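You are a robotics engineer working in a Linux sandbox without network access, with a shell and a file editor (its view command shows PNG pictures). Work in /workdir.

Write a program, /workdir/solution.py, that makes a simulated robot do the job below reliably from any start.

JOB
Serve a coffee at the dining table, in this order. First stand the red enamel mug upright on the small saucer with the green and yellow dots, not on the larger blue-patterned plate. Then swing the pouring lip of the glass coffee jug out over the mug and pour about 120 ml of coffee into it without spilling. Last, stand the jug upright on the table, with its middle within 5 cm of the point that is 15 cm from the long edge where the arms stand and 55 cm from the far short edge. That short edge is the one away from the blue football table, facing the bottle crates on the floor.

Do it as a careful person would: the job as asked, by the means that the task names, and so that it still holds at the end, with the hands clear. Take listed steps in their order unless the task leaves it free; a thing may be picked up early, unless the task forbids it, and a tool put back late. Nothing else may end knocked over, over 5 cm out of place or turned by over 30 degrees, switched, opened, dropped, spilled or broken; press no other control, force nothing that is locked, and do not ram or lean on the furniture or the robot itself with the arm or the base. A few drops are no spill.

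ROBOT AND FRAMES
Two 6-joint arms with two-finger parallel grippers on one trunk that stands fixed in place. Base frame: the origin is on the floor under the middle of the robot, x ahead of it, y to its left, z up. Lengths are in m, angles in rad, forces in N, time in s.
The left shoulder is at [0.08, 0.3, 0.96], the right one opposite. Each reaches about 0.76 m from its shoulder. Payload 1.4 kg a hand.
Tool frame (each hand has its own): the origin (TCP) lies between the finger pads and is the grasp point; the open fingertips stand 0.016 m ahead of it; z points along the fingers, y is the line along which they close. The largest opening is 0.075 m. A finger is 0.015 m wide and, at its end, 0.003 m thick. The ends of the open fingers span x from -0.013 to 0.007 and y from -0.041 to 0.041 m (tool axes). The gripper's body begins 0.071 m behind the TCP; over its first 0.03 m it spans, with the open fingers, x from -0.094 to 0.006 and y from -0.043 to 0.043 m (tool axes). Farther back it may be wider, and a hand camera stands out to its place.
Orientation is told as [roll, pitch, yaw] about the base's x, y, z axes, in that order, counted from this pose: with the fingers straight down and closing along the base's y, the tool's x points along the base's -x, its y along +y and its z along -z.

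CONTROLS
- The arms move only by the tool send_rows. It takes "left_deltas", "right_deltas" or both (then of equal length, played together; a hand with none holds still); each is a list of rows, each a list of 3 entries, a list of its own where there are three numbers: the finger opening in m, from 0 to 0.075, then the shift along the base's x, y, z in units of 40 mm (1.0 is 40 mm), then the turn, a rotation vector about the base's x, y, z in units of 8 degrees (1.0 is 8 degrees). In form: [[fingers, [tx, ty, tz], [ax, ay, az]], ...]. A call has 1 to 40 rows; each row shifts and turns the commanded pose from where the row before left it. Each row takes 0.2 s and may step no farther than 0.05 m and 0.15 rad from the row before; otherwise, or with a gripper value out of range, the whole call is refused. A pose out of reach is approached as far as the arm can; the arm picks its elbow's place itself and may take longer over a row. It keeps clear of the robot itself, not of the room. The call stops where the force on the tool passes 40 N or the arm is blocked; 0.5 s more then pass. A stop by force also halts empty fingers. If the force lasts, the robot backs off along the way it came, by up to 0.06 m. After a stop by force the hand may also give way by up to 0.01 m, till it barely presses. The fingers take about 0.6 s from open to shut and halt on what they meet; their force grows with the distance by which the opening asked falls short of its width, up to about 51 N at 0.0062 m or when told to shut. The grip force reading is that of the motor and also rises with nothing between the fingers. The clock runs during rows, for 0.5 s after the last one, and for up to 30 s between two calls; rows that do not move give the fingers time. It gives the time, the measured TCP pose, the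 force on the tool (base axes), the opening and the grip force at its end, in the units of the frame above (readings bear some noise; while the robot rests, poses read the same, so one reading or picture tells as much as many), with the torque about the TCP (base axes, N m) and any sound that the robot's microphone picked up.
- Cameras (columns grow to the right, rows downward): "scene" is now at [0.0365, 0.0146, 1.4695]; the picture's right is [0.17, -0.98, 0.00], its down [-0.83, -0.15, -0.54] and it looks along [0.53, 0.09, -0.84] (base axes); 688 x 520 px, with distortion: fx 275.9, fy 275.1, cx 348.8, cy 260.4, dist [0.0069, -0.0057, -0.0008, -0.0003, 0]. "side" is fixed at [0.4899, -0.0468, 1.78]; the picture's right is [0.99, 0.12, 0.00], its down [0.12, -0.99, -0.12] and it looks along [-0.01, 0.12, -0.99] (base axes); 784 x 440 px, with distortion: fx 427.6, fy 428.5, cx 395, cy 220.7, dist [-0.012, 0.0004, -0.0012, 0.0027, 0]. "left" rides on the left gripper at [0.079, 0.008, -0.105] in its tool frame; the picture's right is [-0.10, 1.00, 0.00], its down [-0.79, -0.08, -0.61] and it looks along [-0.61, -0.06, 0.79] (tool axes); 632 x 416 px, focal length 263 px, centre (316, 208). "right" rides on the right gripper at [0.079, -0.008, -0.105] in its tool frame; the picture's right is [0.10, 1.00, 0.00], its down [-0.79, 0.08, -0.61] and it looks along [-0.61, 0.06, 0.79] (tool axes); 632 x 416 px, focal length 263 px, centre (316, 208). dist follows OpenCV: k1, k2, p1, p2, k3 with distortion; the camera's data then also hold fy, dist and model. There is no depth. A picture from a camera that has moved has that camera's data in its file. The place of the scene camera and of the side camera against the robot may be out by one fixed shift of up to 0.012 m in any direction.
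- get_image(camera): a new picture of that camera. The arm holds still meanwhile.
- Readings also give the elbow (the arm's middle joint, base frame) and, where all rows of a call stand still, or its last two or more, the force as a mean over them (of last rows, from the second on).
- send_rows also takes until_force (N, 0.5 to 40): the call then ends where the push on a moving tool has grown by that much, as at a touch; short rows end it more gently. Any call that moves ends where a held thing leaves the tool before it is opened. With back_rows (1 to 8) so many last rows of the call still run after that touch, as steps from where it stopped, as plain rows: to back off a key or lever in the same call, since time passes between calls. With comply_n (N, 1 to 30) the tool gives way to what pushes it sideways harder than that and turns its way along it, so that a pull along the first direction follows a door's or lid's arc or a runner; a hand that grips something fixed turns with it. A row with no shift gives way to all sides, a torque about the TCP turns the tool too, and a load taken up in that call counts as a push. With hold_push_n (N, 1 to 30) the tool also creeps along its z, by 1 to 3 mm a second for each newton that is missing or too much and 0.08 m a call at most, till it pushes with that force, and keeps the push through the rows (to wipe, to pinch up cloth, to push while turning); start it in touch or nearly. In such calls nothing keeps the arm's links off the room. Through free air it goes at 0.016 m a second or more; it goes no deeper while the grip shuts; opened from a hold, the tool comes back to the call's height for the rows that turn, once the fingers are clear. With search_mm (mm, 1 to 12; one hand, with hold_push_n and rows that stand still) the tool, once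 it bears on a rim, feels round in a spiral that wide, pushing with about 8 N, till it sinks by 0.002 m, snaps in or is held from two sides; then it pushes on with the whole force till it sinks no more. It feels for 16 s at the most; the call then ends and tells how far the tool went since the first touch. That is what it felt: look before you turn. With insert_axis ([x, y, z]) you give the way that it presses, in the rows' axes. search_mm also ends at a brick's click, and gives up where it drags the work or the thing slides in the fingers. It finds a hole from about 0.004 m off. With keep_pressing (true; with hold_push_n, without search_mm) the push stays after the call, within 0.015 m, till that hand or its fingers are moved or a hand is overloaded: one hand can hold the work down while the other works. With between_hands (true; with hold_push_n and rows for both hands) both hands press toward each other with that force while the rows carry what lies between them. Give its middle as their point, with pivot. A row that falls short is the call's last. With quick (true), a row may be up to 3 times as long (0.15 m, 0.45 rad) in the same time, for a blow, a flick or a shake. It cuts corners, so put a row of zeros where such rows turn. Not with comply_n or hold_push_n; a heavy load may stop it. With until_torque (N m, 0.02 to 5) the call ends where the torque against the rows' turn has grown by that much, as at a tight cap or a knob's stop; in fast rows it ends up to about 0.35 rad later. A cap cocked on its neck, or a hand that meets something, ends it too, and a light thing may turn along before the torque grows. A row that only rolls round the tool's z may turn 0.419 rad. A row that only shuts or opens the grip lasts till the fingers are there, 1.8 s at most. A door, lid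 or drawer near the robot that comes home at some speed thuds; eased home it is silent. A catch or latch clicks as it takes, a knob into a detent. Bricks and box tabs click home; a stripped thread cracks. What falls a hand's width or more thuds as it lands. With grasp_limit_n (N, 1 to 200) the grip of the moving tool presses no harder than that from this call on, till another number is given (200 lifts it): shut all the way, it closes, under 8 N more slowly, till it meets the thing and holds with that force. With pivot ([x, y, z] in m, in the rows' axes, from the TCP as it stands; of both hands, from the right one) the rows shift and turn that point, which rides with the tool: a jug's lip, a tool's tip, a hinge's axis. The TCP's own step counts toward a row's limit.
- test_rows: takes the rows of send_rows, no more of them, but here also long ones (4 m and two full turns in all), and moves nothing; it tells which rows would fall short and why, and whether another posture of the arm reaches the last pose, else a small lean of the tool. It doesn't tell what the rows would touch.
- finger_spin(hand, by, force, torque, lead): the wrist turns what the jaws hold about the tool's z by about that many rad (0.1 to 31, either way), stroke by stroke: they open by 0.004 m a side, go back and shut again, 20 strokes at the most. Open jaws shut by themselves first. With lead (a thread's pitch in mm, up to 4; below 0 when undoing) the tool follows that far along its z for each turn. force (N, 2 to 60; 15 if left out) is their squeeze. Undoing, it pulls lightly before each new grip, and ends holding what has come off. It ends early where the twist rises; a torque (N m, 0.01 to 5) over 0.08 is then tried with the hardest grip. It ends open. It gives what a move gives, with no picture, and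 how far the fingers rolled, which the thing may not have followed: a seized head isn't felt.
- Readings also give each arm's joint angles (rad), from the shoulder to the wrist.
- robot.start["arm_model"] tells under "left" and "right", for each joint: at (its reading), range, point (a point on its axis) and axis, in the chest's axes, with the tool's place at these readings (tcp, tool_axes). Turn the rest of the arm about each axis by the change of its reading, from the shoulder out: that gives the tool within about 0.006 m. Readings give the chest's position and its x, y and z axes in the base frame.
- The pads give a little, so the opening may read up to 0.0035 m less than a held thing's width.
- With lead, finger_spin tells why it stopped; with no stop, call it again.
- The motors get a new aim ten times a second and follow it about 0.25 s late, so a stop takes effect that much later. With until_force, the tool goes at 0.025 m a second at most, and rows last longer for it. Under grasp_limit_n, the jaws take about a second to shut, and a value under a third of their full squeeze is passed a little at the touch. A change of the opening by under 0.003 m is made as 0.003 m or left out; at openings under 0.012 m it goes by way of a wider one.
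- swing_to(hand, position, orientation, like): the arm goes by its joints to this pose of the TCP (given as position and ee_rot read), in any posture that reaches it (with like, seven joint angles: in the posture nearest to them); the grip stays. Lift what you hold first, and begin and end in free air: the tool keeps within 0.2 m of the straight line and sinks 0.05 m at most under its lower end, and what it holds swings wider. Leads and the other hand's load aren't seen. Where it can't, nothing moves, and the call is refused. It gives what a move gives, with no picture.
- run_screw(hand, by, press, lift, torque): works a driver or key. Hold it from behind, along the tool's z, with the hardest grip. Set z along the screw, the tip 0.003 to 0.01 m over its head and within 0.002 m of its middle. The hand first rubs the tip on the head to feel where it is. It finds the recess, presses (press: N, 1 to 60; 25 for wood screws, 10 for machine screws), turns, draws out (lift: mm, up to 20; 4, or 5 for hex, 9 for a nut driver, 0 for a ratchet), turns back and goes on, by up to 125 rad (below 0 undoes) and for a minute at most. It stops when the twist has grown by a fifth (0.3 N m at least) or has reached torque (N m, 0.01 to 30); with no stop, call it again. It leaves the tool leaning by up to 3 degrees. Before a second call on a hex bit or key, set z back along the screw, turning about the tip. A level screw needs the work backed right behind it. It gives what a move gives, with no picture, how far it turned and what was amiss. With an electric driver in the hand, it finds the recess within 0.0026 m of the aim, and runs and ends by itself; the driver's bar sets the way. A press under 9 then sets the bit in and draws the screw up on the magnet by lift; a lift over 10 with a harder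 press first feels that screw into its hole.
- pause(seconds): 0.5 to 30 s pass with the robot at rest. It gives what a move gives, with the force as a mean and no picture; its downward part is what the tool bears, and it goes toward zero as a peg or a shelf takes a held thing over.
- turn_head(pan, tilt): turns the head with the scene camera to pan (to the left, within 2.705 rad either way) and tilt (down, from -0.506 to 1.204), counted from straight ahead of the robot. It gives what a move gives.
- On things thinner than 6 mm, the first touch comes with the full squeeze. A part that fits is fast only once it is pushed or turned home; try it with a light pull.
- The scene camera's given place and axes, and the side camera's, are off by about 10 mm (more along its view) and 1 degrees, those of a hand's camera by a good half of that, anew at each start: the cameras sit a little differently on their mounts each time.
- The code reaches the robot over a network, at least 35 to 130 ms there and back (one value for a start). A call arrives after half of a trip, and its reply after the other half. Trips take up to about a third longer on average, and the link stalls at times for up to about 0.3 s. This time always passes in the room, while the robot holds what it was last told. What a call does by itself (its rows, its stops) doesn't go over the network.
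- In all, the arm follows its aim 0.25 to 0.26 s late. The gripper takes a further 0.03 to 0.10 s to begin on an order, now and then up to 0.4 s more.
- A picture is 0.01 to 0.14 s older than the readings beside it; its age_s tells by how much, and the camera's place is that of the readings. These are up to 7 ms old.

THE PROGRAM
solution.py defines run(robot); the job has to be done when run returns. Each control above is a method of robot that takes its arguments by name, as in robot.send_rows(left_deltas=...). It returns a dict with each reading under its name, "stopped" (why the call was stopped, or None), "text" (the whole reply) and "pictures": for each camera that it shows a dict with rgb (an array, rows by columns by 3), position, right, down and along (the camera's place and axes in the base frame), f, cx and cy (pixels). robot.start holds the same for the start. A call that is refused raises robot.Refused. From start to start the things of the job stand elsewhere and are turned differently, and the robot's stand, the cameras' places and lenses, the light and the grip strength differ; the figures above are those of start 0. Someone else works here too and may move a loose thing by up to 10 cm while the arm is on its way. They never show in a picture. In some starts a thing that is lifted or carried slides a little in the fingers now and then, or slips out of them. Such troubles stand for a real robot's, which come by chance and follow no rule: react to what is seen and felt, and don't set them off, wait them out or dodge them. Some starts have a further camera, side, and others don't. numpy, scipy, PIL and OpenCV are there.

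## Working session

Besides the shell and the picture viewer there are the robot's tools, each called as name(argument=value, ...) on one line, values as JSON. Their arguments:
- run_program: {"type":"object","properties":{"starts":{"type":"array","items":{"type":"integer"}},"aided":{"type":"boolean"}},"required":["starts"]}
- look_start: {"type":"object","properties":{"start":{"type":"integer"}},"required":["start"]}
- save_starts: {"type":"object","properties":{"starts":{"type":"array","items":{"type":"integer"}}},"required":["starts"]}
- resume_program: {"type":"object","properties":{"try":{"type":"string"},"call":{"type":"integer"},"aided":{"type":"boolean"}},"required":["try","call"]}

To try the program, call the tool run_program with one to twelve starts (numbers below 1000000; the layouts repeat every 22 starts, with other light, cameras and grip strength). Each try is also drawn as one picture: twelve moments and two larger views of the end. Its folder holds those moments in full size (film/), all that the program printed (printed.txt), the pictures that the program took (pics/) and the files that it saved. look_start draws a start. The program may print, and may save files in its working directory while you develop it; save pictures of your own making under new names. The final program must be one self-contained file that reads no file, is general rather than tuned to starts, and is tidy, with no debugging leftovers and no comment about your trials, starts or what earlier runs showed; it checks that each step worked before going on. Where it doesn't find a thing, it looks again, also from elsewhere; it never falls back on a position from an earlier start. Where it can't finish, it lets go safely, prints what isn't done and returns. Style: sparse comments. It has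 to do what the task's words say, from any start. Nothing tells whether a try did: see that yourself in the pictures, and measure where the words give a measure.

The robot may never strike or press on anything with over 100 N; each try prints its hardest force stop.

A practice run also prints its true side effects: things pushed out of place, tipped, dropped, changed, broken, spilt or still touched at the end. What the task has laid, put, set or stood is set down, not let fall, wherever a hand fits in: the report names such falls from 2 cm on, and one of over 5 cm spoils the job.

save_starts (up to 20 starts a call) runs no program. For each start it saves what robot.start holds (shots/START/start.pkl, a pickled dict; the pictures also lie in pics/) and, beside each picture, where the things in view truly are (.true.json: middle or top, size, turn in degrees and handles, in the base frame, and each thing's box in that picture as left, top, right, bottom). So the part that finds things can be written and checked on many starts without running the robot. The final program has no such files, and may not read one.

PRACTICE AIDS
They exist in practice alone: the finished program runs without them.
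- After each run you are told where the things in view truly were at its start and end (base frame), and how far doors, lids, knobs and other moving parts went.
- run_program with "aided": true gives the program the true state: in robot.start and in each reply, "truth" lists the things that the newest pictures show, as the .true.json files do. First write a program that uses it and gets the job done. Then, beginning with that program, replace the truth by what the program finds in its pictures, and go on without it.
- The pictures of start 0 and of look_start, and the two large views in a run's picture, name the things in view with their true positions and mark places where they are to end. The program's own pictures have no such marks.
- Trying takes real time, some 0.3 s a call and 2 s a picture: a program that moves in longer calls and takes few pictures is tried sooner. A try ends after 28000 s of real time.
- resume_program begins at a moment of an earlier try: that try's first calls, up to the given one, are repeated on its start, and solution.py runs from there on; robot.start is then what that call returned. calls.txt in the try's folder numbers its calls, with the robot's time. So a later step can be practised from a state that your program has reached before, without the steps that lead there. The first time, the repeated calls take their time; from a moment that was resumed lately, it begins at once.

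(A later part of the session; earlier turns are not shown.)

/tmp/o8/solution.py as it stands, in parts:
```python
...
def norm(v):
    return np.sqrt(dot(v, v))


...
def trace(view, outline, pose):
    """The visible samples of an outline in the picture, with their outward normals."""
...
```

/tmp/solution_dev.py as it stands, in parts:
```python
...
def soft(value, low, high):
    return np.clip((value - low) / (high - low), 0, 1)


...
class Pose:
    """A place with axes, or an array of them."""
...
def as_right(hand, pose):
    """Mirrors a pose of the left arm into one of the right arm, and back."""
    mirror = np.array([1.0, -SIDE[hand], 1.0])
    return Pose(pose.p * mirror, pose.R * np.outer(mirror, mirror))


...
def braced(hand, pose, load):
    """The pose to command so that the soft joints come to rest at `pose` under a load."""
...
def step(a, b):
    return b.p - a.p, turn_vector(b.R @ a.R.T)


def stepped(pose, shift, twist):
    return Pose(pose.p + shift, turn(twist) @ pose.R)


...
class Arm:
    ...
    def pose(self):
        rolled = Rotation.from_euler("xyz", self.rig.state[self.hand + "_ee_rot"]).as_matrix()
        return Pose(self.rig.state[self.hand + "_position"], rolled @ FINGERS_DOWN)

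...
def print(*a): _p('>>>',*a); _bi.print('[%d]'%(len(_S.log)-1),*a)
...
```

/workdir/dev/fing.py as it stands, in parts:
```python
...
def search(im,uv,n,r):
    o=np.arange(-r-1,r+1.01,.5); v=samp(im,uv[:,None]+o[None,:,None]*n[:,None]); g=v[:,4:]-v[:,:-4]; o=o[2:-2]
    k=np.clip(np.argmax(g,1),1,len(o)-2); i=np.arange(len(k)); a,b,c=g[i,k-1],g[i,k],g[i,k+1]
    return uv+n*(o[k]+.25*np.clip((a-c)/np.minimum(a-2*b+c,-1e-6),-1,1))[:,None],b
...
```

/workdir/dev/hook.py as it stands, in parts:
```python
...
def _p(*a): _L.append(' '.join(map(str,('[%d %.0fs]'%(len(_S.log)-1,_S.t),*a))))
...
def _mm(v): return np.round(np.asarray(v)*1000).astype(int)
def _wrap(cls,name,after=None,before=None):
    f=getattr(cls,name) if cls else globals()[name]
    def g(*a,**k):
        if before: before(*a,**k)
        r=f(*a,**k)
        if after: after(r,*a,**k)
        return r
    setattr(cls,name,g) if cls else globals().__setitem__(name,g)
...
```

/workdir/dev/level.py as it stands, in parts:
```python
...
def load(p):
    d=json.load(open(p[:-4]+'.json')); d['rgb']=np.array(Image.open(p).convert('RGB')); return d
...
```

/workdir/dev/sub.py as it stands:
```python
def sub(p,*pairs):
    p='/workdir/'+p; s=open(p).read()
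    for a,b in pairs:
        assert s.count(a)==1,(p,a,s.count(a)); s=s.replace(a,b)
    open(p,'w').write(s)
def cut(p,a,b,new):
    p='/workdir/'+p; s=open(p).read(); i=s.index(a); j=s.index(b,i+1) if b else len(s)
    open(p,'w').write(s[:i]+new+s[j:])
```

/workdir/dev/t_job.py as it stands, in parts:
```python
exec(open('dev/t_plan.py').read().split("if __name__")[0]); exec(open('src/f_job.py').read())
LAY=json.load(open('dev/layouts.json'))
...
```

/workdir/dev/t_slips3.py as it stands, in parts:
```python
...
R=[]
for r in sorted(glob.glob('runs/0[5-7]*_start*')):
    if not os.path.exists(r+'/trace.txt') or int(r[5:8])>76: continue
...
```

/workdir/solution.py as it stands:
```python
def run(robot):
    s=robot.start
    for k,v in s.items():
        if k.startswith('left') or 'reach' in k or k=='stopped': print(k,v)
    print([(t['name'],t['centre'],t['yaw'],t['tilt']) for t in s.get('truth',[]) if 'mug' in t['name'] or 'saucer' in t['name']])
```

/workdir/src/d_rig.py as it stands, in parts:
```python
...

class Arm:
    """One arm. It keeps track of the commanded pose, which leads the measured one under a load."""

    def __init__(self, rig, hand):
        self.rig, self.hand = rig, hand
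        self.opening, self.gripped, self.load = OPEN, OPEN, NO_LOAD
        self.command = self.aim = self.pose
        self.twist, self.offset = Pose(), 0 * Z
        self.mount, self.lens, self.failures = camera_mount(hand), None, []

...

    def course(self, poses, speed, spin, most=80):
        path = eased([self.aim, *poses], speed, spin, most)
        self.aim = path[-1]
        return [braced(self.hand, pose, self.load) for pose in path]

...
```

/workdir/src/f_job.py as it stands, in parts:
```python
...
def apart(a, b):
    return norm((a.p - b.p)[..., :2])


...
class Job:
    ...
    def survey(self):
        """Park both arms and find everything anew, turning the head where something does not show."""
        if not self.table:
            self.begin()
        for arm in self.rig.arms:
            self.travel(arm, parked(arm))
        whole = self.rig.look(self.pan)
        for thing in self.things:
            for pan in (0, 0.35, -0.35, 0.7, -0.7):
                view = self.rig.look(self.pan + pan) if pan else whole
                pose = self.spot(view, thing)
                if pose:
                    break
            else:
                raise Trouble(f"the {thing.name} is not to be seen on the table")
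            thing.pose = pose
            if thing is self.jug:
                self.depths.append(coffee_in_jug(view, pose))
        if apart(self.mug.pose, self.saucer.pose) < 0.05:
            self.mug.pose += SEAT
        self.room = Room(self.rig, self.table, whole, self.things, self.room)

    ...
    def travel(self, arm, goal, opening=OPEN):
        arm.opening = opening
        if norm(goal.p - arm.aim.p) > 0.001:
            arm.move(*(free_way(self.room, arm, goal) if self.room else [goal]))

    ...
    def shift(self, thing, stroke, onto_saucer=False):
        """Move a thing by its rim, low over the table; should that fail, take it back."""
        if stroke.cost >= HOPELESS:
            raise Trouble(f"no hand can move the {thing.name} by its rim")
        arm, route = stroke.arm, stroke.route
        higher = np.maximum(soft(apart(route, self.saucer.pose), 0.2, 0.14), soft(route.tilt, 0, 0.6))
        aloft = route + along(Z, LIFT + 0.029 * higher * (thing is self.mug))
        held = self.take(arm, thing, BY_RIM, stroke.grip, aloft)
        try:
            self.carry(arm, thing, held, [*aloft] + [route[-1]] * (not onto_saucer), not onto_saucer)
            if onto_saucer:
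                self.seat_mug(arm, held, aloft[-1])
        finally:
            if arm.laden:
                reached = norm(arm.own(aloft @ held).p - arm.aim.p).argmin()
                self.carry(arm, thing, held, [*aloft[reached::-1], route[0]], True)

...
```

```bash
cd /workdir && ./mk && cat > dev/t_mugh.py <<'EOF'
import glob,pickle,re,numpy as np,sys,os
rows=[]
for r in sorted(glob.glob('runs/0[5-9]*_start*')+glob.glob('runs/1*_start*')):
    if not os.path.exists(r+'/trace.txt') or r[5:8]<sys.argv[1]: continue
    tr=open(r+'/trace.txt').read().split('\n')
    if not any('mount' in l for l in tr): continue
    L=pickle.load(open(r+'/log.pkl','rb'))
    def tru(i,n):
        for k,d in L[i::-1]:
            for t in d.get('truth',[]) or []:
                if t['name']==n: return t
    def fresh(i,n): return any(t['name']==n for t in L[i][1].get('truth',[]) or [])
    for j,l in enumerate(tr):
        if 'shift mug' in l and l.endswith('True'):
            seg=[]
            for m in tr[j+1:]:
                if 'survey' in m: break
                seg.append(m)
            took=[m for m in seg if 'took mug' in m]; car=[m for m in seg if 'carried' in m]
            if not took or not car: continue
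            i0=int(took[0][1:].split()[0]); i=int(car[0][1:].split()[0]); h='left' if 'left' in took[0] else 'right'
            if i!=i0+1 or not tru(i,'enamel mug'): continue
            m0,m1=tru(i0,'enamel mug'),tru(i,'enamel mug'); s0,s1=tru(i0,'painted saucer'),tru(min(i+3,len(L)-1),'painted saucer')
            dz=L[i][1][h+'_position'][2]-L[i0][1][h+'_position'][2]
            err=[int(x) for x in re.search(r'err \[([^\]]*)\]',car[0]).group(1).split()]
            rows.append((1000*(m1['foot_top_z'][0]-0.76),m1['tilt'],1000*dz,err[2],L[i0][1][h+'_width']*1e3,L[i][1][h+'_width']*1e3,1000*np.linalg.norm(np.subtract(s1['centre'],s0['centre'])),1000*np.linalg.norm(np.subtract(m0['centre'],s0['centre'])[:2]),r[5:],h,re.search(r'dip.*head -?\d+',l).group(0),re.search(r'offset.*',took[0]).group(0)))
rows.sort()
print(len(rows),'foot percentiles',np.percentile([x[0] for x in rows],[0,2,5,10,25,50,75,90,100]).round())
for x in rows[:22]+[x for x in rows[22:] if x[6]>2]: print('foot %3.0f tilt %2d rise %3.0f err %3d w %.1f %.1f saucer %2.0f dist %3.0f %s %s %s %s'%x)
a=np.array([x[:8] for x in rows if x[5]>x[4]-1.5]); print('no slip',len(a),'foot',a[:,0].mean().round(1),a[:,0].std().round(1),'rise',a[:,2].mean().round(1),a[:,2].std().round(1),'foot-rise',(a[:,0]-a[:,2]).mean().round(1),(a[:,0]-a[:,2]).std().round(1),'err',a[:,3].mean().round(1),a[:,3].std().round(1))
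EOF
python dev/t_mugh.py 060; sed -n 452,512p solution.py
```

```text
# ---------------------------------------------------------------- the things
# Each has its origin under its middle. The mug's handle points along x, the jug's along -x.

TABLE_Z = 0.76
TABLE_AHEAD = np.array([0.82, -0.05, TABLE_Z])
TABLE_HALF, TABLE_LEG = np.array([0.42, 0.72]), np.array([0.335, 0.63])
MUG_RIM, MUG_TOP, MUG_BORE, MUG_FLOOR = 0.0394, 0.0783, 0.0365, 0.004
JUG_LIP = np.array([0.046, 0, 0.105])
SEAT, MIDDLE = 0.008 * Z, 0.04 * Z
ROD, ROD_Z, ROD_END = 0.0072, 0.0945, -0.1019


def mug_body(eye):
    facing, wall, below = heading(eye), line(0.012 * Z, 0.06 * Z, 8), eye[2] < 0.02
    return np.vstack([tube(*arc(MUG_RIM, MUG_TOP, facing, 1.5 if below else pi, 36), 0.0022, eye, DARK),
                      tube(*wall, np.interp(wall[0][:, 2], [0.01, 0.07], [0.0368, 0.0397]), eye, RED),
                      stroke(*arc(0.0376, 0.002, facing + pi * below, 1.0, 14), Z, RED)])


def mug_handle(eye):
    corners = [(0.048, 0, 0.0615), (0.069, 0, 0.058), (0.072, 0, 0.036), (0.05, 0, 0.022)]
    return np.vstack([tube(*line(a, b, 4), 0.004, eye, RED) for a, b in zip(corners, corners[1:])])


def saucer_body(eye):
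    return np.vstack([hoop(0.078, 0.0225, 0, pi, 48, -1, COOL), tube(*arc(0.0475, 0.009, 0, pi, 12), 0.001, eye, DARK)])


def jug_belly(eye):
    wall = line(0.01 * Z, 0.04 * Z, 5)
    return np.vstack([tube(*wall, np.interp(wall[0][:, 2], [0.01, 0.04], [0.0488, 0.0559]), eye, DARK),
                      stroke(*arc(0.0457, 0.003, heading(eye), 0.9, 10), Z, DARK)])


def jug_body(eye):
    """The far side of the band shows only from above."""
    facing, out = heading(eye), np.hypot(*eye[:2])
    near = np.arccos(min(0.0502 / out, 1)) - 0.25
    far = [stroke(*arc(0.0502, 0.0863, facing + pi, 1.0, 12), Z, BLACK),
           stroke(*arc(0.0511, 0.1011, facing + pi, 1.2, 16), -Z, BLACK)]
    return np.vstack([stroke(*arc(0.0502, 0.0863, facing, near, 16), Z, BLACK),
                      stroke(*arc(0.0502, 0.1013, facing, near, 16), -Z, BLACK),
                      tube(*line(0.0863 * Z, 0.1013 * Z, 2), 0.0502, eye, BLACK), jug_belly(eye),
                      *(far if eye[2] > 0.1 + 0.35 * out else [])])


def jug_mouth(eye):
    """The jug tipped toward the eye: its band mirrors the table then, all but the top face."""
    facing = heading(eye)
    return np.vstack([hoop(0.0509, 0.1013, facing, pi, 48, -1, GREY),
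                      hoop(0.0472, 0.1013, facing + pi, 1.4, 14, 1, GREY),
                      hoop(0.0445, 0.105, facing / 2, 0.8, 10, -1, DIM),
                      stroke(*arc(0.0502, 0.0863, facing + pi, 1.0, 10), Z, DARK), jug_belly(eye)])


def jug_handle(eye):
    x, z = ROD_END + 0.016, ROD_Z - 0.016
    points, tangents = (part[:, [0, 2, 1]] for part in arc(0.016, 0, 0.75 * pi, pi / 4, 4))
    return np.vstack([tube(*line((-0.056, 0, ROD_Z), (x, 0, ROD_Z), 6), ROD, eye, BLACK),
                      tube(points + [x, 0, z], tangents, ROD, eye, BLACK),
                      tube(*line((ROD_END, 0, z), (ROD_END, 0, 0.029), 8), ROD, eye, BLACK)])Traceback (most recent call last):
  File "/workdir/dev/t_mugh.py", line 24, in <module>
    dz=L[i][1][h+'_position'][2]-L[i0][1][h+'_position'][2]
                                 ~~~~~~~~^^^^^^^^^^^^^^^
KeyError: 'left_position'
```

```bash
cd /workdir && sed -i "s/m0,m1=tru(i0/i0-=1\n            m0,m1=tru(i0/" dev/t_mugh.py && python dev/t_mugh.py 060
```

```text
156 foot percentiles [ 8. 30. 36. 41. 47. 55. 57. 59. 64.]
foot   8 tilt  1 rise  34 err -11 w 6.3 2.0 saucer  0 dist   8 062_start49 left dip 50 head -21 offset [ 8 25 -6]
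foot  24 tilt  6 rise  16 err  -3 w 6.6 3.9 saucer  0 dist 120 063_start13 right dip 50 head -4 offset [-3 12  9]
foot  26 tilt  7 rise  60 err   7 w 6.7 2.0 saucer  0 dist 181 075_start147 left dip 50 head -81 offset [4 9 7]
foot  30 tilt  4 rise  59 err   6 w 6.5 3.9 saucer  7 dist 245 061_start43 left dip 50 head -67 offset [8 8 4]
foot  31 tilt  6 rise  61 err   8 w 6.8 2.0 saucer  0 dist 350 076_start167 left dip 50 head -62 offset [-23  -5   2]
foot  32 tilt  1 rise  61 err   8 w 5.7 1.9 saucer  0 dist 350 064_start57 left dip 50 head -52 offset [13  5  2]
foot  32 tilt  3 rise  57 err   4 w 5.3 1.9 saucer  0 dist 191 064_start55 left dip 50 head -16 offset [19 15  3]
foot  35 tilt  5 rise  46 err  -7 w 8.1 6.4 saucer  0 dist 244 075_start149 left dip 42 head -11 offset [ 8 -7 -5]
foot  36 tilt  4 rise  53 err   0 w 7.0 7.0 saucer  0 dist 245 069_start88 left dip 50 head -15 offset [-6 -1 -4]
foot  37 tilt  6 rise  34 err  -5 w 6.7 6.7 saucer  0 dist 168 063_start2 right dip 50 head -4 offset [-25   6  12]
foot  38 tilt  4 rise  62 err   9 w 6.3 3.6 saucer  0 dist 255 061_start41 left dip 50 head -4 offset [ 18 -18  -5]
foot  39 tilt  5 rise  45 err  -6 w 7.7 6.6 saucer  0 dist 121 067_start80 left dip 50 head -44 offset [-22  10  -5]
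foot  39 tilt  6 rise  64 err  11 w 6.8 2.9 saucer  0 dist 233 093_start271210 left dip 50 head -62 offset [ 2 -2  7]
foot  39 tilt 16 rise  60 err   7 w 7.4 4.3 saucer  0 dist 332 073_start123 left dip 42 head -31 offset [11 -1  2]
foot  40 tilt  1 rise  36 err  -9 w 6.7 6.7 saucer  0 dist  11 062_start49 left dip 50 head -15 offset [10 24 -6]
foot  40 tilt  2 rise  61 err   8 w 6.2 2.3 saucer  0 dist 254 075_start146 left dip 50 head -25 offset [ -4 -23   0]
foot  41 tilt  4 rise  58 err   5 w 6.7 2.6 saucer  0 dist 193 065_start71 left dip 50 head 10 offset [  0 -23  -6]
foot  41 tilt  5 rise  62 err   9 w 8.7 6.3 saucer  0 dist 296 074_start135 left dip 42 head -21 offset [-14   5  -6]
foot  42 tilt 11 rise  41 err  -4 w 6.1 6.1 saucer  0 dist  20 073_start127 right dip 50 head 7 offset [-15   8  18]
foot  43 tilt  4 rise  59 err   6 w 7.0 6.7 saucer  0 dist 242 061_start44 left dip 50 head -80 offset [-5 10 -5]
foot  43 tilt  4 rise  59 err   6 w 7.0 7.0 saucer  0 dist 238 072_start110 left dip 50 head -50 offset [-3 -8 -3]
foot  44 tilt  1 rise  46 err  -7 w 6.7 6.7 saucer  0 dist 229 067_start76 left dip 50 head -9 offset [6 2 1]
no slip 140 foot 53.4 5.6 rise 57.2 6.4 foot-rise -3.9 5.4 err 5.1 4.7
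```

```bash
cd /workdir && cat > dev/t_oor.py <<'EOF'
import glob,pickle,numpy as np,os
from scipy.spatial.transform import Rotation as R
n=0;shown=0
for r in sorted(glob.glob('runs/0*_start*')):
    if not os.path.exists(r+'/log.pkl') or r[5:8]<'030': continue
    try: L=pickle.load(open(r+'/log.pkl','rb'))
    except Exception: continue
    if not isinstance(L[0],tuple) or L[0][0]!='start': continue
    for h in('left','right'):
        C=np.array(L[0][1][h+'_position']); pend=None
        for i,(k,d) in enumerate(L):
            if k!='send_rows' or h+'_deltas' not in d['args']: continue
            rows=d['args'][h+'_deltas']; P=np.array(d[h+'_position'])
            C=C+0.04*np.sum([x[1] for x in rows],0)
            if pend is not None: pend['C2']=pend['C2']+0.04*np.sum([x[1] for x in rows],0)
            parked=np.linalg.norm(P-[0.21,0.47*(1 if h=='left' else -1),0.97])<0.04
            if d['stopped']: C=P.copy(); pend=None; continue
            oor=[key for key in d if 'out of reach' in key]
            if oor:
                if shown<2: print([l for l in d['text'].split('\n') if 'reach' in l or 'command' in l]); shown+=1
                pend=dict(i=i,txt=d[oor[0]][:90],gap=(P-C)*1e3,C2=P.copy(),n=len(rows)); continue
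            if pend is not None and parked:
                print(r[5:],h,pend['i'],'rows',pend['n'],pend['txt'],'| gap',pend['gap'].round(),'| parked err if kept',((P-C)*1e3).round(),'if reset',((P-pend['C2'])*1e3).round()); C=P.copy(); pend=None
EOF
python dev/t_oor.py 2>&1 | tail -30 | cut -c1-260
```

```text
['left hand out of reach, approached as far as the arm can: row 3 (row 3: the arm would meet the other arm; short by 0.003 m and 0.0 rad)']
050_start13 left 56 rows 8 row 3 (row 3: the arm would meet the other arm; short by 0.003 m and 0.0 rad) | gap [ 29.  11. -58.] | parked err if kept [ 32.  10. -42.] if reset [ 2. -1. 16.]
['right hand out of reach, approached as far as the arm can: row 17 (row 17: the arm would meet the other arm; short by 0.007 m and 0.017 rad)']
050_start13 right 48 rows 18 row 17 (row 17: the arm would meet the other arm; short by 0.007 m and 0.017 rad) | gap [ -2. -10.   1.] | parked err if kept [ 2. -8. -1.] if reset [ 4.  2. -2.]
050_start20 right 105 rows 8 row 3 (row 3: joint 4 at its end (1 is at the shoulder); short by 0.01 m and 0.017 rad) | gap [  510. -1427.  -673.] | parked err if kept [  509. -1426.  -663.] if reset [-1.  1. 10.]
050_start21 left 50 rows 8 row 5 (row 5: the arm would meet the other arm; short by 0.017 m and 0.0 rad) | gap [ 19.  16. -39.] | parked err if kept [ 21.  16. -28.] if reset [ 2.  0. 10.]
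Traceback (most recent call last):
  File "/workdir/dev/t_oor.py", line 10, in <module>
    C=np.array(L[0][1][h+'_position']); pend=None
               ~~~~~~~^^^^^^^^^^^^^^^
KeyError: 'left_position'
```

```bash
cd /workdir && for f in runs/0[5-7]*/trace.txt; do awk -v f=$f '/ shift /{s=$4} /plan /{s="handle"} /left the tool/&&/>>>/{print f, s}' $f; done | awk '{c[$2]++; l[$2]=l[$2]" "substr($1,6,12)} END{for(k in c)print k,c[k],l[k]}' | cut -c1-400
grep -l "out of reach\|fell short" runs/0[6-7]*/trace.txt | wc -l;  ls runs/0[6-7]*/trace.txt | wc -l; grep -h "!!.*reach\|!!.*short" runs/0[6-7]*/trace.txt | cut -c1-170 | head -20
cat > dev/t_park.py <<'EOF'
import glob,pickle,numpy as np,os,sys
exec(''.join(open(f).read() for f in sorted(glob.glob('src/[a-f]_*.py'))))
E={0:[],1:[]}
for r in sorted(glob.glob('runs/07[0-6]_start*')+glob.glob('runs/06[0-9]_start*')):
    if not os.path.exists(r+'/log.pkl'): continue
    L=pickle.load(open(r+'/log.pkl','rb'))
    if 'left_position' not in L[0][1]: continue
    for h in('left','right'):
        bad=0; A=type('A',(),dict(hand=h)); P0=parked(A)
        for i,(k,d) in enumerate(L):
            if k!='send_rows' or h+'_deltas' not in d['args']: continue
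            if any('out of reach' in key for key in d): bad=1
            P=Pose(d[h+'_position'],Rotation.from_euler('xyz',d[h+'_ee_rot']).as_matrix()@FINGERS_DOWN)
            if norm(P.p-P0.p)<0.05:
                s,t=step(as_right(h,P0),as_right(h,P)); E[bad].append(np.r_[s*1e3,np.degrees(t)])
                if bad==1: print(r[5:],h,i,E[1][-1].round(1)); bad=2; break
a=np.array(E[0]); print(len(a),a.mean(0).round(1),a.std(0).round(1),abs(a).max(0).round(1))
EOF
python dev/t_park.py
```

```text
jug 21  050_start17/ 050_start17/ 050_start21/ 060_start36/ 060_start36/ 061_start43/ 061_start47/ 061_start49/ 064_start60/ 065_start65/ 065_start72/ 069_start108 069_start93/ 071_start109 072_start109 074_start142 074_start144 074_start144 075_start145 075_start149 076_start161
mug 8  050_start13/ 060_start36/ 061_start45/ 062_start49/ 067_start80/ 071_start109 073_start127 076_start168
9
150
[59 92s] !! [('right', 'row 6 (row 6: joint 4 at its end (1 is at the shoulder); short by 0.013 m and 0.0 rad)')]
[97 171s] !! [('right', 'row 24 (row 24: joint 4 at its end (1 is at the shoulder); short by 0.017 m and 0.017 rad)')]
[32 45s] !! [('left ', 'row 6 (row 6: joint 6 at its end (1 is at the shoulder); short by 0.013 m and 0.017 rad)')]
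[52 88s] !! [('right', 'row 15 (row 15: the arm would meet the other arm; short by 0.016 m and 0.052 rad)')]
[57 99s] !! [('right', "row 4 (row 4: the arm can't take that pose from this posture; short by 0.009 m and 0.0 rad)")]
[39 57s] !! [('left ', 'row 5 (row 5: joint 4 at its end (1 is at the shoulder); short by 0.008 m and 0.0 rad)')]
[88 159s] !! [('right', 'row 3 (row 3: joint 6 at its end (1 is at the shoulder); short by 0.005 m and 0.07 rad)')]
[118 232s] !! [('right', 'row 3 (row 3: joint 6 at its end (1 is at the shoulder); short by 0.01 m and 0.122 rad)')]
[162 326s] !! [('right', 'row 6 (row 6: joint 4 at its end (1 is at the shoulder); short by 0.013 m and 0.0 rad)')]
[35 49s] !! [('left ', 'row 6 (row 6: the arm would meet the other arm; short by 0.006 m and 0.0 rad)')]
[54 89s] !! [('right', "row 1 (row 1: the arm can't take that pose from this posture; short by 0.0 m and 0.052 rad)")]
[39 57s] !! [('left ', 'row 5 (row 5: joint 4 at its end (1 is at the shoulder); short by 0.008 m and 0.0 rad)')]
[33 47s] !! [('left ', "row 4 (row 4: the arm can't take that pose from this posture; short by 0.006 m and 0.017 rad)")]
[28 43s] !! [('left ', 'row 4 (row 4: the arm would meet the other arm; short by 0.003 m and 0.017 rad)')]
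[51 94s] !! [('left ', 'row 1 (row 1: the arm would meet the other arm; short by 0.004 m and 0.017 rad)')]
[152 295s] !! [('right', 'row 5 (row 5: joint 4 at its end (1 is at the shoulder); short by 0.004 m and 0.017 rad)')]
[82 163s] !! [('left ', "row 1 (row 1: the arm can't take that pose from this posture; short by 0.0 m and 0.052 rad)")]
[100 203s] !! [('left ', 'row 30 (row 30: joint 4 at its end (1 is at the shoulder); short by 0.01 m and 0.017 rad)')]
[96 202s] !! [('right', 'row 1 (row 1: the arm is stretched; short by 0.006 m and 0.0 rad)')]
[97 203s] !! [('right', 'row 2 (row 2: the arm is stretched; short by 0.008 m and 0.0 rad)')]
060_start39 right 60 [-20.8  -9.1   2.8  -1.1   4.6   3.8]
063_start2 left 33 [ 1.5  0.2 -0.1  0.2  0.3  0.7]
063_start3 right 63 [ 5.9  2.5 -1.8  0.5 -0.8  0.9]
064_start55 right 58 [ 1.2 -0.5 -4.2 -0.5  0.7 -0.1]
065_start67 left 40 [ 2.8  0.3 -3.1  0.1 -0.1  0.2]
065_start67 right 95 [  3.    5.9 -18.   -0.1  -1.1   2.7]
065_start71 left 36 [ 0.1 -0.4 -2.1 -0.4  0.4 -0.1]
065_start71 right 56 [ -6.   -2.8 -26.7   0.8  -0.1   0.6]
066_start67 left 40 [ 2.8  0.3 -3.1  0.1 -0.1  0.2]
067_start86 left 37 [ 0.4 -0.1 -8.5  0.8  0.4  0.3]
069_start88 left 32 [  0.4  -0.4 -10.    0.3   0.8   0.9]
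069_start89 right 158 [  2.2   3.1 -13.6   0.8  -0.1   1.3]
069_start92 left 84 [ -2.5  -1.3 -15.6  -2.1   0.5   0.7]
070_start76 right 101 [ 6.   2.9 16.  -0.7 -1.8 -0. ]
071_start109 right 123 [ 2.5 -3.6 -3.9 -1.1 -0.5  0.8]
072_start109 right 77 [  3.9  -3.3 -21.6   1.6  -2.5   5.6]
075_start151 left 38 [ 3.6 -2.3  1.8 -0.6 -0.  -0.6]
1158 [ 1.7 -0.7 -0.3 -0.   0.   0.3] [1.4 1.2 1.3 0.3 0.3 0.3] [6.5 5.4 5.6 2.4 0.9 1.1]
```

```bash
cd /workdir && cat > dev/t_oor.py <<'EOF'
import glob,pickle,numpy as np,os,sys,re
exec(''.join(open(f).read() for f in sorted(glob.glob('src/[a-f]_*.py'))))
def fwd(C,rows):
    for x in rows: C=stepped(C,0.04*np.array(x[1]),rad(8)*np.array(x[2]))
    return C
def bwd(C,rows): return fwd(C,[[0,-np.array(x[1]),-np.array(x[2])] for x in rows[::-1]])
def df(a,b): s,t=step(a,b); return '%s %.1f°'%((s*1e3).round().astype(int),np.degrees(norm(t)))
for r in sorted(glob.glob('runs/0[5-7]*_start*')):
    if not os.path.exists(r+'/log.pkl'): continue
    L=pickle.load(open(r+'/log.pkl','rb'))
    if not isinstance(L[0],tuple) or 'left_position' not in L[0][1]: continue
    for h in('left','right'):
        M=lambda d:Pose(d[h+'_position'],Rotation.from_euler('xyz',d[h+'_ee_rot']).as_matrix()@FINGERS_DOWN)
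        C=M(L[0][1]); pend=None; P0=parked(type('A',(),dict(hand=h)))
        for i,(k,d) in enumerate(L):
            if k!='send_rows' or h+'_deltas' not in d['args']: continue
            rows=d['args'][h+'_deltas']; P=M(d); oor=[key for key in d if 'out of reach' in key]
            if d['stopped']: C=P; pend=None; continue
            if oor and (pend or C is None): pend=None; C=None; continue
            if oor:
                n=int(re.search(r'\d+',d[oor[0]]).group()); pend=dict(i=i,txt=d[oor[0]],k=fwd(C,rows[:n]),k1=fwd(C,rows[:n-1]),P=P,later=[],n=len(rows),w=d[h+'_width']); continue
            if pend:
                pend['later']+=rows
                if norm(P.p-P0.p)<0.06:
                    T=bwd(P+[-0.0017,0,0],pend['later']); C=P; p=pend; pend=None
                    print(r[5:],h[0],p['i'],'w%.0f'%(1e3*p['w']),'of',p['n'],re.sub(r'\(1 is.*?\)|row \d+:|the arm ','',p['txt'])[:75],'| row k',df(p['k'],T),'| k-1',df(p['k1'],T),'| pose',df(p['P'],T))
            elif C is not None: C=fwd(C,rows)
EOF
python dev/t_oor.py
```

```text
050_start13 l 56 w36 of 8 row 3 ( would meet the other arm; short by 0.003 m and 0.0 rad) | row k [1 2 0] 1.3° | k-1 [-6  0 16] 1.3° | pose [ 1 -1 16] 2.3°
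050_start13 r 48 w75 of 18 row 17 ( would meet the other arm; short by 0.007 m and 0.017 rad) | row k [ 0 -8 -1] 1.2° | k-1 [ 2  1 -2] 1.0° | pose [ 2  2 -2] 1.0°
050_start21 l 50 w36 of 8 row 5 ( would meet the other arm; short by 0.017 m and 0.0 rad) | row k [ 10   9 -15] 0.2° | k-1 [ 0  2 -2] 0.2° | pose [ 0  0 10] 1.0°
053_start24 l 35 w6 of 8 row 5 ( is stretched; short by 0.007 m and 0.052 rad) | row k [1 3 8] 3.4° | k-1 [ 1  1 -1] 0.8° | pose [ 5 -6 12] 2.3°
053_start26 l 41 w36 of 8 row 5 ( joint 4 at its end ; short by 0.006 m and 0.0 rad) | row k [ 0  5 -4] 0.3° | k-1 [-2 -6 10] 0.3° | pose [-3  0 -2] 1.2°
053_start27 r 57 w36 of 8 row 2 ( joint 4 at its end ; short by 0.01 m and 0.0 rad) | row k [-4  4 -8] 0.8° | k-1 [-1  1  3] 0.8° | pose [-3  0 -3] 1.0°
055_start33 l 32 w5 of 6 row 4 ( would meet the other arm; short by 0.009 m and 0.0 rad) | row k [-1  1  6] 0.8° | k-1 [-2 -2 -3] 0.8° | pose [-2 -3 -7] 1.0°
060_start39 r 59 w36 of 8 row 6 ( joint 4 at its end ; short by 0.013 m and 0.0 rad) | row k [  2  -7 -10] 0.3° | k-1 [-3  0 -1] 0.3° | pose [-22  -9   3] 6.0°
060_start39 r 97 w14 of 38 row 24 ( joint 4 at its end ; short by 0.017 m and 0.017 rad) | row k [ 3 -1 17] 1.4° | k-1 [ 3 -1  1] 1.4° | pose [ 3 -3 33] 6.7°
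063_start2 l 32 w36 of 8 row 6 ( joint 6 at its end ; short by 0.013 m and 0.017 rad) | row k [  3 -14  -6] 1.1° | k-1 [ 1 -2 -4] 1.1° | pose [0 0 0] 0.8°
063_start3 r 52 w75 of 17 row 15 ( would meet the other arm; short by 0.016 m and 0.052 rad) | row k [ -2 -15   2] 2.6° | k-1 [2 3 1] 1.3° | pose [ 4  2 -2] 1.3°
064_start55 r 57 w36 of 8 row 4 ( can't take that pose from this posture; short by 0.009 m and 0.0 ra | row k [ 0 -5 -7] 0.4° | k-1 [-4  3  8] 0.4° | pose [ 0 -1 -4] 0.9°
065_start67 l 39 w36 of 8 row 5 ( joint 4 at its end ; short by 0.008 m and 0.0 rad) | row k [-2 -4 -6] 0.6° | k-1 [1 7 8] 0.6° | pose [ 1  0 -3] 0.2°
065_start67 r 88 w15 of 19 row 3 ( joint 6 at its end ; short by 0.005 m and 0.07 rad) | row k [-2 -2 -2] 3.1° | k-1 [2 7 1] 4.4° | pose [ 0  0 32] 5.3°
065_start67 r 118 w15 of 19 row 3 ( joint 6 at its end ; short by 0.01 m and 0.122 rad) | row k [-8 -9 -3] 7.5° | k-1 [-3  0  0] 1.1° | pose [ 2 -3 32] 5.7°
065_start67 r 162 w36 of 8 row 6 ( joint 4 at its end ; short by 0.013 m and 0.0 rad) | row k [ 8 -4  4] 0.6° | k-1 [-3 -2  3] 0.6° | pose [-2 -1 11] 1.2°
065_start71 l 35 w36 of 8 row 6 ( would meet the other arm; short by 0.006 m and 0.0 rad) | row k [ 0  4 -3] 0.4° | k-1 [-4 -3  5] 0.4° | pose [-2  0 -2] 0.6°
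065_start71 r 54 w36 of 4 row 1 ( can't take that pose from this posture; short by 0.0 m and 0.052 ra | row k [-1  1  1] 2.6° | k-1 [-1  1  1] 2.6° | pose [ -8  -3 -27] 1.0°
066_start67 l 39 w36 of 8 row 5 ( joint 4 at its end ; short by 0.008 m and 0.0 rad) | row k [-2 -4 -6] 2.6° | k-1 [1 7 8] 0.7° | pose [ 1  0 -3] 0.2°
067_start86 l 33 w7 of 6 row 4 ( can't take that pose from this posture; short by 0.006 m and 0.017  | row k [-2  2  5] 1.0° | k-1 [-1  1 -4] 0.7° | pose [ 2 -4  2] 1.5°
069_start88 l 28 w7 of 5 row 4 ( would meet the other arm; short by 0.003 m and 0.017 rad) | row k [-1  3 -4] 1.4° | k-1 [ 0 -1 -4] 0.8° | pose [ 2  0 -1] 0.6°
069_start88 l 51 w7 of 5 row 1 ( would meet the other arm; short by 0.004 m and 0.017 rad) | row k [-3  2  0] 0.8° | k-1 [-1 -1  0] 0.2° | pose [ 2 -3 -3] 0.7°
069_start89 r 152 w26 of 6 row 5 ( joint 4 at its end ; short by 0.004 m and 0.017 rad) | row k [1 0 1] 1.6° | k-1 [ 1  0 -4] 0.5° | pose [-3  1 42] 13.0°
069_start92 l 82 w36 of 4 row 1 ( can't take that pose from this posture; short by 0.0 m and 0.052 ra | row k [1 2 1] 3.0° | k-1 [1 2 1] 3.0° | pose [ -4   1 -16] 2.3°
069_start92 l 100 w14 of 34 row 30 ( joint 4 at its end ; short by 0.01 m and 0.017 rad) | row k [ 2 -9  3] 1.3° | k-1 [-6  9  2] 0.0° | pose [-1  2 56] 14.4°
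072_start109 r 72 w15 of 29 row 4 ( joint 4 at its end ; short by 0.015 m and 0.07 rad) | row k [  2  -2 -13] 4.1° | k-1 [ 2 -2  3] 0.9° | pose [ 7 -1 41] 8.2°
075_start151 l 34 w4 of 2 row 1 ( is stretched; short by 0.004 m and 0.017 rad) | row k [-2  3  6] 1.6° | k-1 [0 3 3] 1.3° | pose [ 5 -2 13] 2.4°
```

```bash
cd /workdir && grep -ln "out of reach\" in key" src/*.py && python - <<'EOF'
exec(open('dev/sub.py').read())
import glob
arm=[f for f in glob.glob('src/[a-f]_*.py') if 'class Arm' in open(f).read()][0]
sub(arm,
("""        self.command = self.aim = self.pose
        self.twist, self.offset = Pose(), 0 * Z
""","""        self.command = self.aim = self.pose
        self.twist, self.offset, self.adrift = Pose(), 0 * Z, False
"""),
("""                self.aim = self.pose
                self.command = braced(self.hand, self.aim, self.load)
""","""                self.aim, self.adrift = self.pose, True
                self.command = braced(self.hand, self.aim, self.load)
"""),
("""    def course(self, poses, speed, spin, most=80):
""","""    def regain_track(self):
        \"\"\"A move that falls short leaves the command in doubt; at rest in free air, the measured pose tells it.\"\"\"
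        if self.adrift:
            self.command = self.aim = self.pose
            self.adrift = False

    def course(self, poses, speed, spin, most=80):
"""))
sub('src/f_job.py',
("""            self.travel(arm, parked(arm))
        whole""","""            self.travel(arm, parked(arm))
            arm.regain_track()
        whole"""),
("soft(apart(route, self.saucer.pose), 0.2, 0.14)","soft(apart(route, self.saucer.pose), 0.21, 0.15)"),
("LIFT + 0.029 * higher","LIFT + 0.032 * higher"))
EOF
cat >> dev/hook.py <<'EOF'
_wrap(Arm,'regain_track',None,lambda a:(a.adrift or norm(a.pose.p-a.aim.p)>0.007) and _p('REGAIN',a.hand,a.adrift,_mm(a.pose.p-a.aim.p),np.round(np.degrees(step(a.aim,a.pose)[1]))))
EOF
diff -r old/src10 src; ./mk dev/hook.py; for f in runs/06*/trace.txt runs/07*/trace.txt; do grep -l '!!.*short' $f; done | sed 's/.*start//;s/\/.*//' | tr '\n' ' '
```

```text
src/d_rig.py
diff -r old/src10/d_rig.py src/d_rig.py
34c34
<         self.twist, self.offset = Pose(), 0 * Z
---
>         self.twist, self.offset, self.adrift = Pose(), 0 * Z, False
89c89
<                 self.aim = self.pose
---
>                 self.aim, self.adrift = self.pose, True
93a94,99
> 
>     def regain_track(self):
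>         """A move that falls short leaves the command in doubt; at rest in free air, the measured pose tells it."""
>         if self.adrift:
>             self.command = self.aim = self.pose
>             self.adrift = False
diff -r old/src10/f_job.py src/f_job.py
91a92
>             arm.regain_track()
170,171c171,172
<         higher = np.maximum(soft(apart(route, self.saucer.pose), 0.2, 0.14), soft(route.tilt, 0, 0.6))
<         aloft = route + along(Z, LIFT + 0.029 * higher * (thing is self.mug))
---
>         higher = np.maximum(soft(apart(route, self.saucer.pose), 0.21, 0.15), soft(route.tilt, 0, 0.6))
>         aloft = route + along(Z, LIFT + 0.032 * higher * (thing is self.mug))
39 2 3 55 67 71 67 86 88 89 92 76 109 109 151 
```

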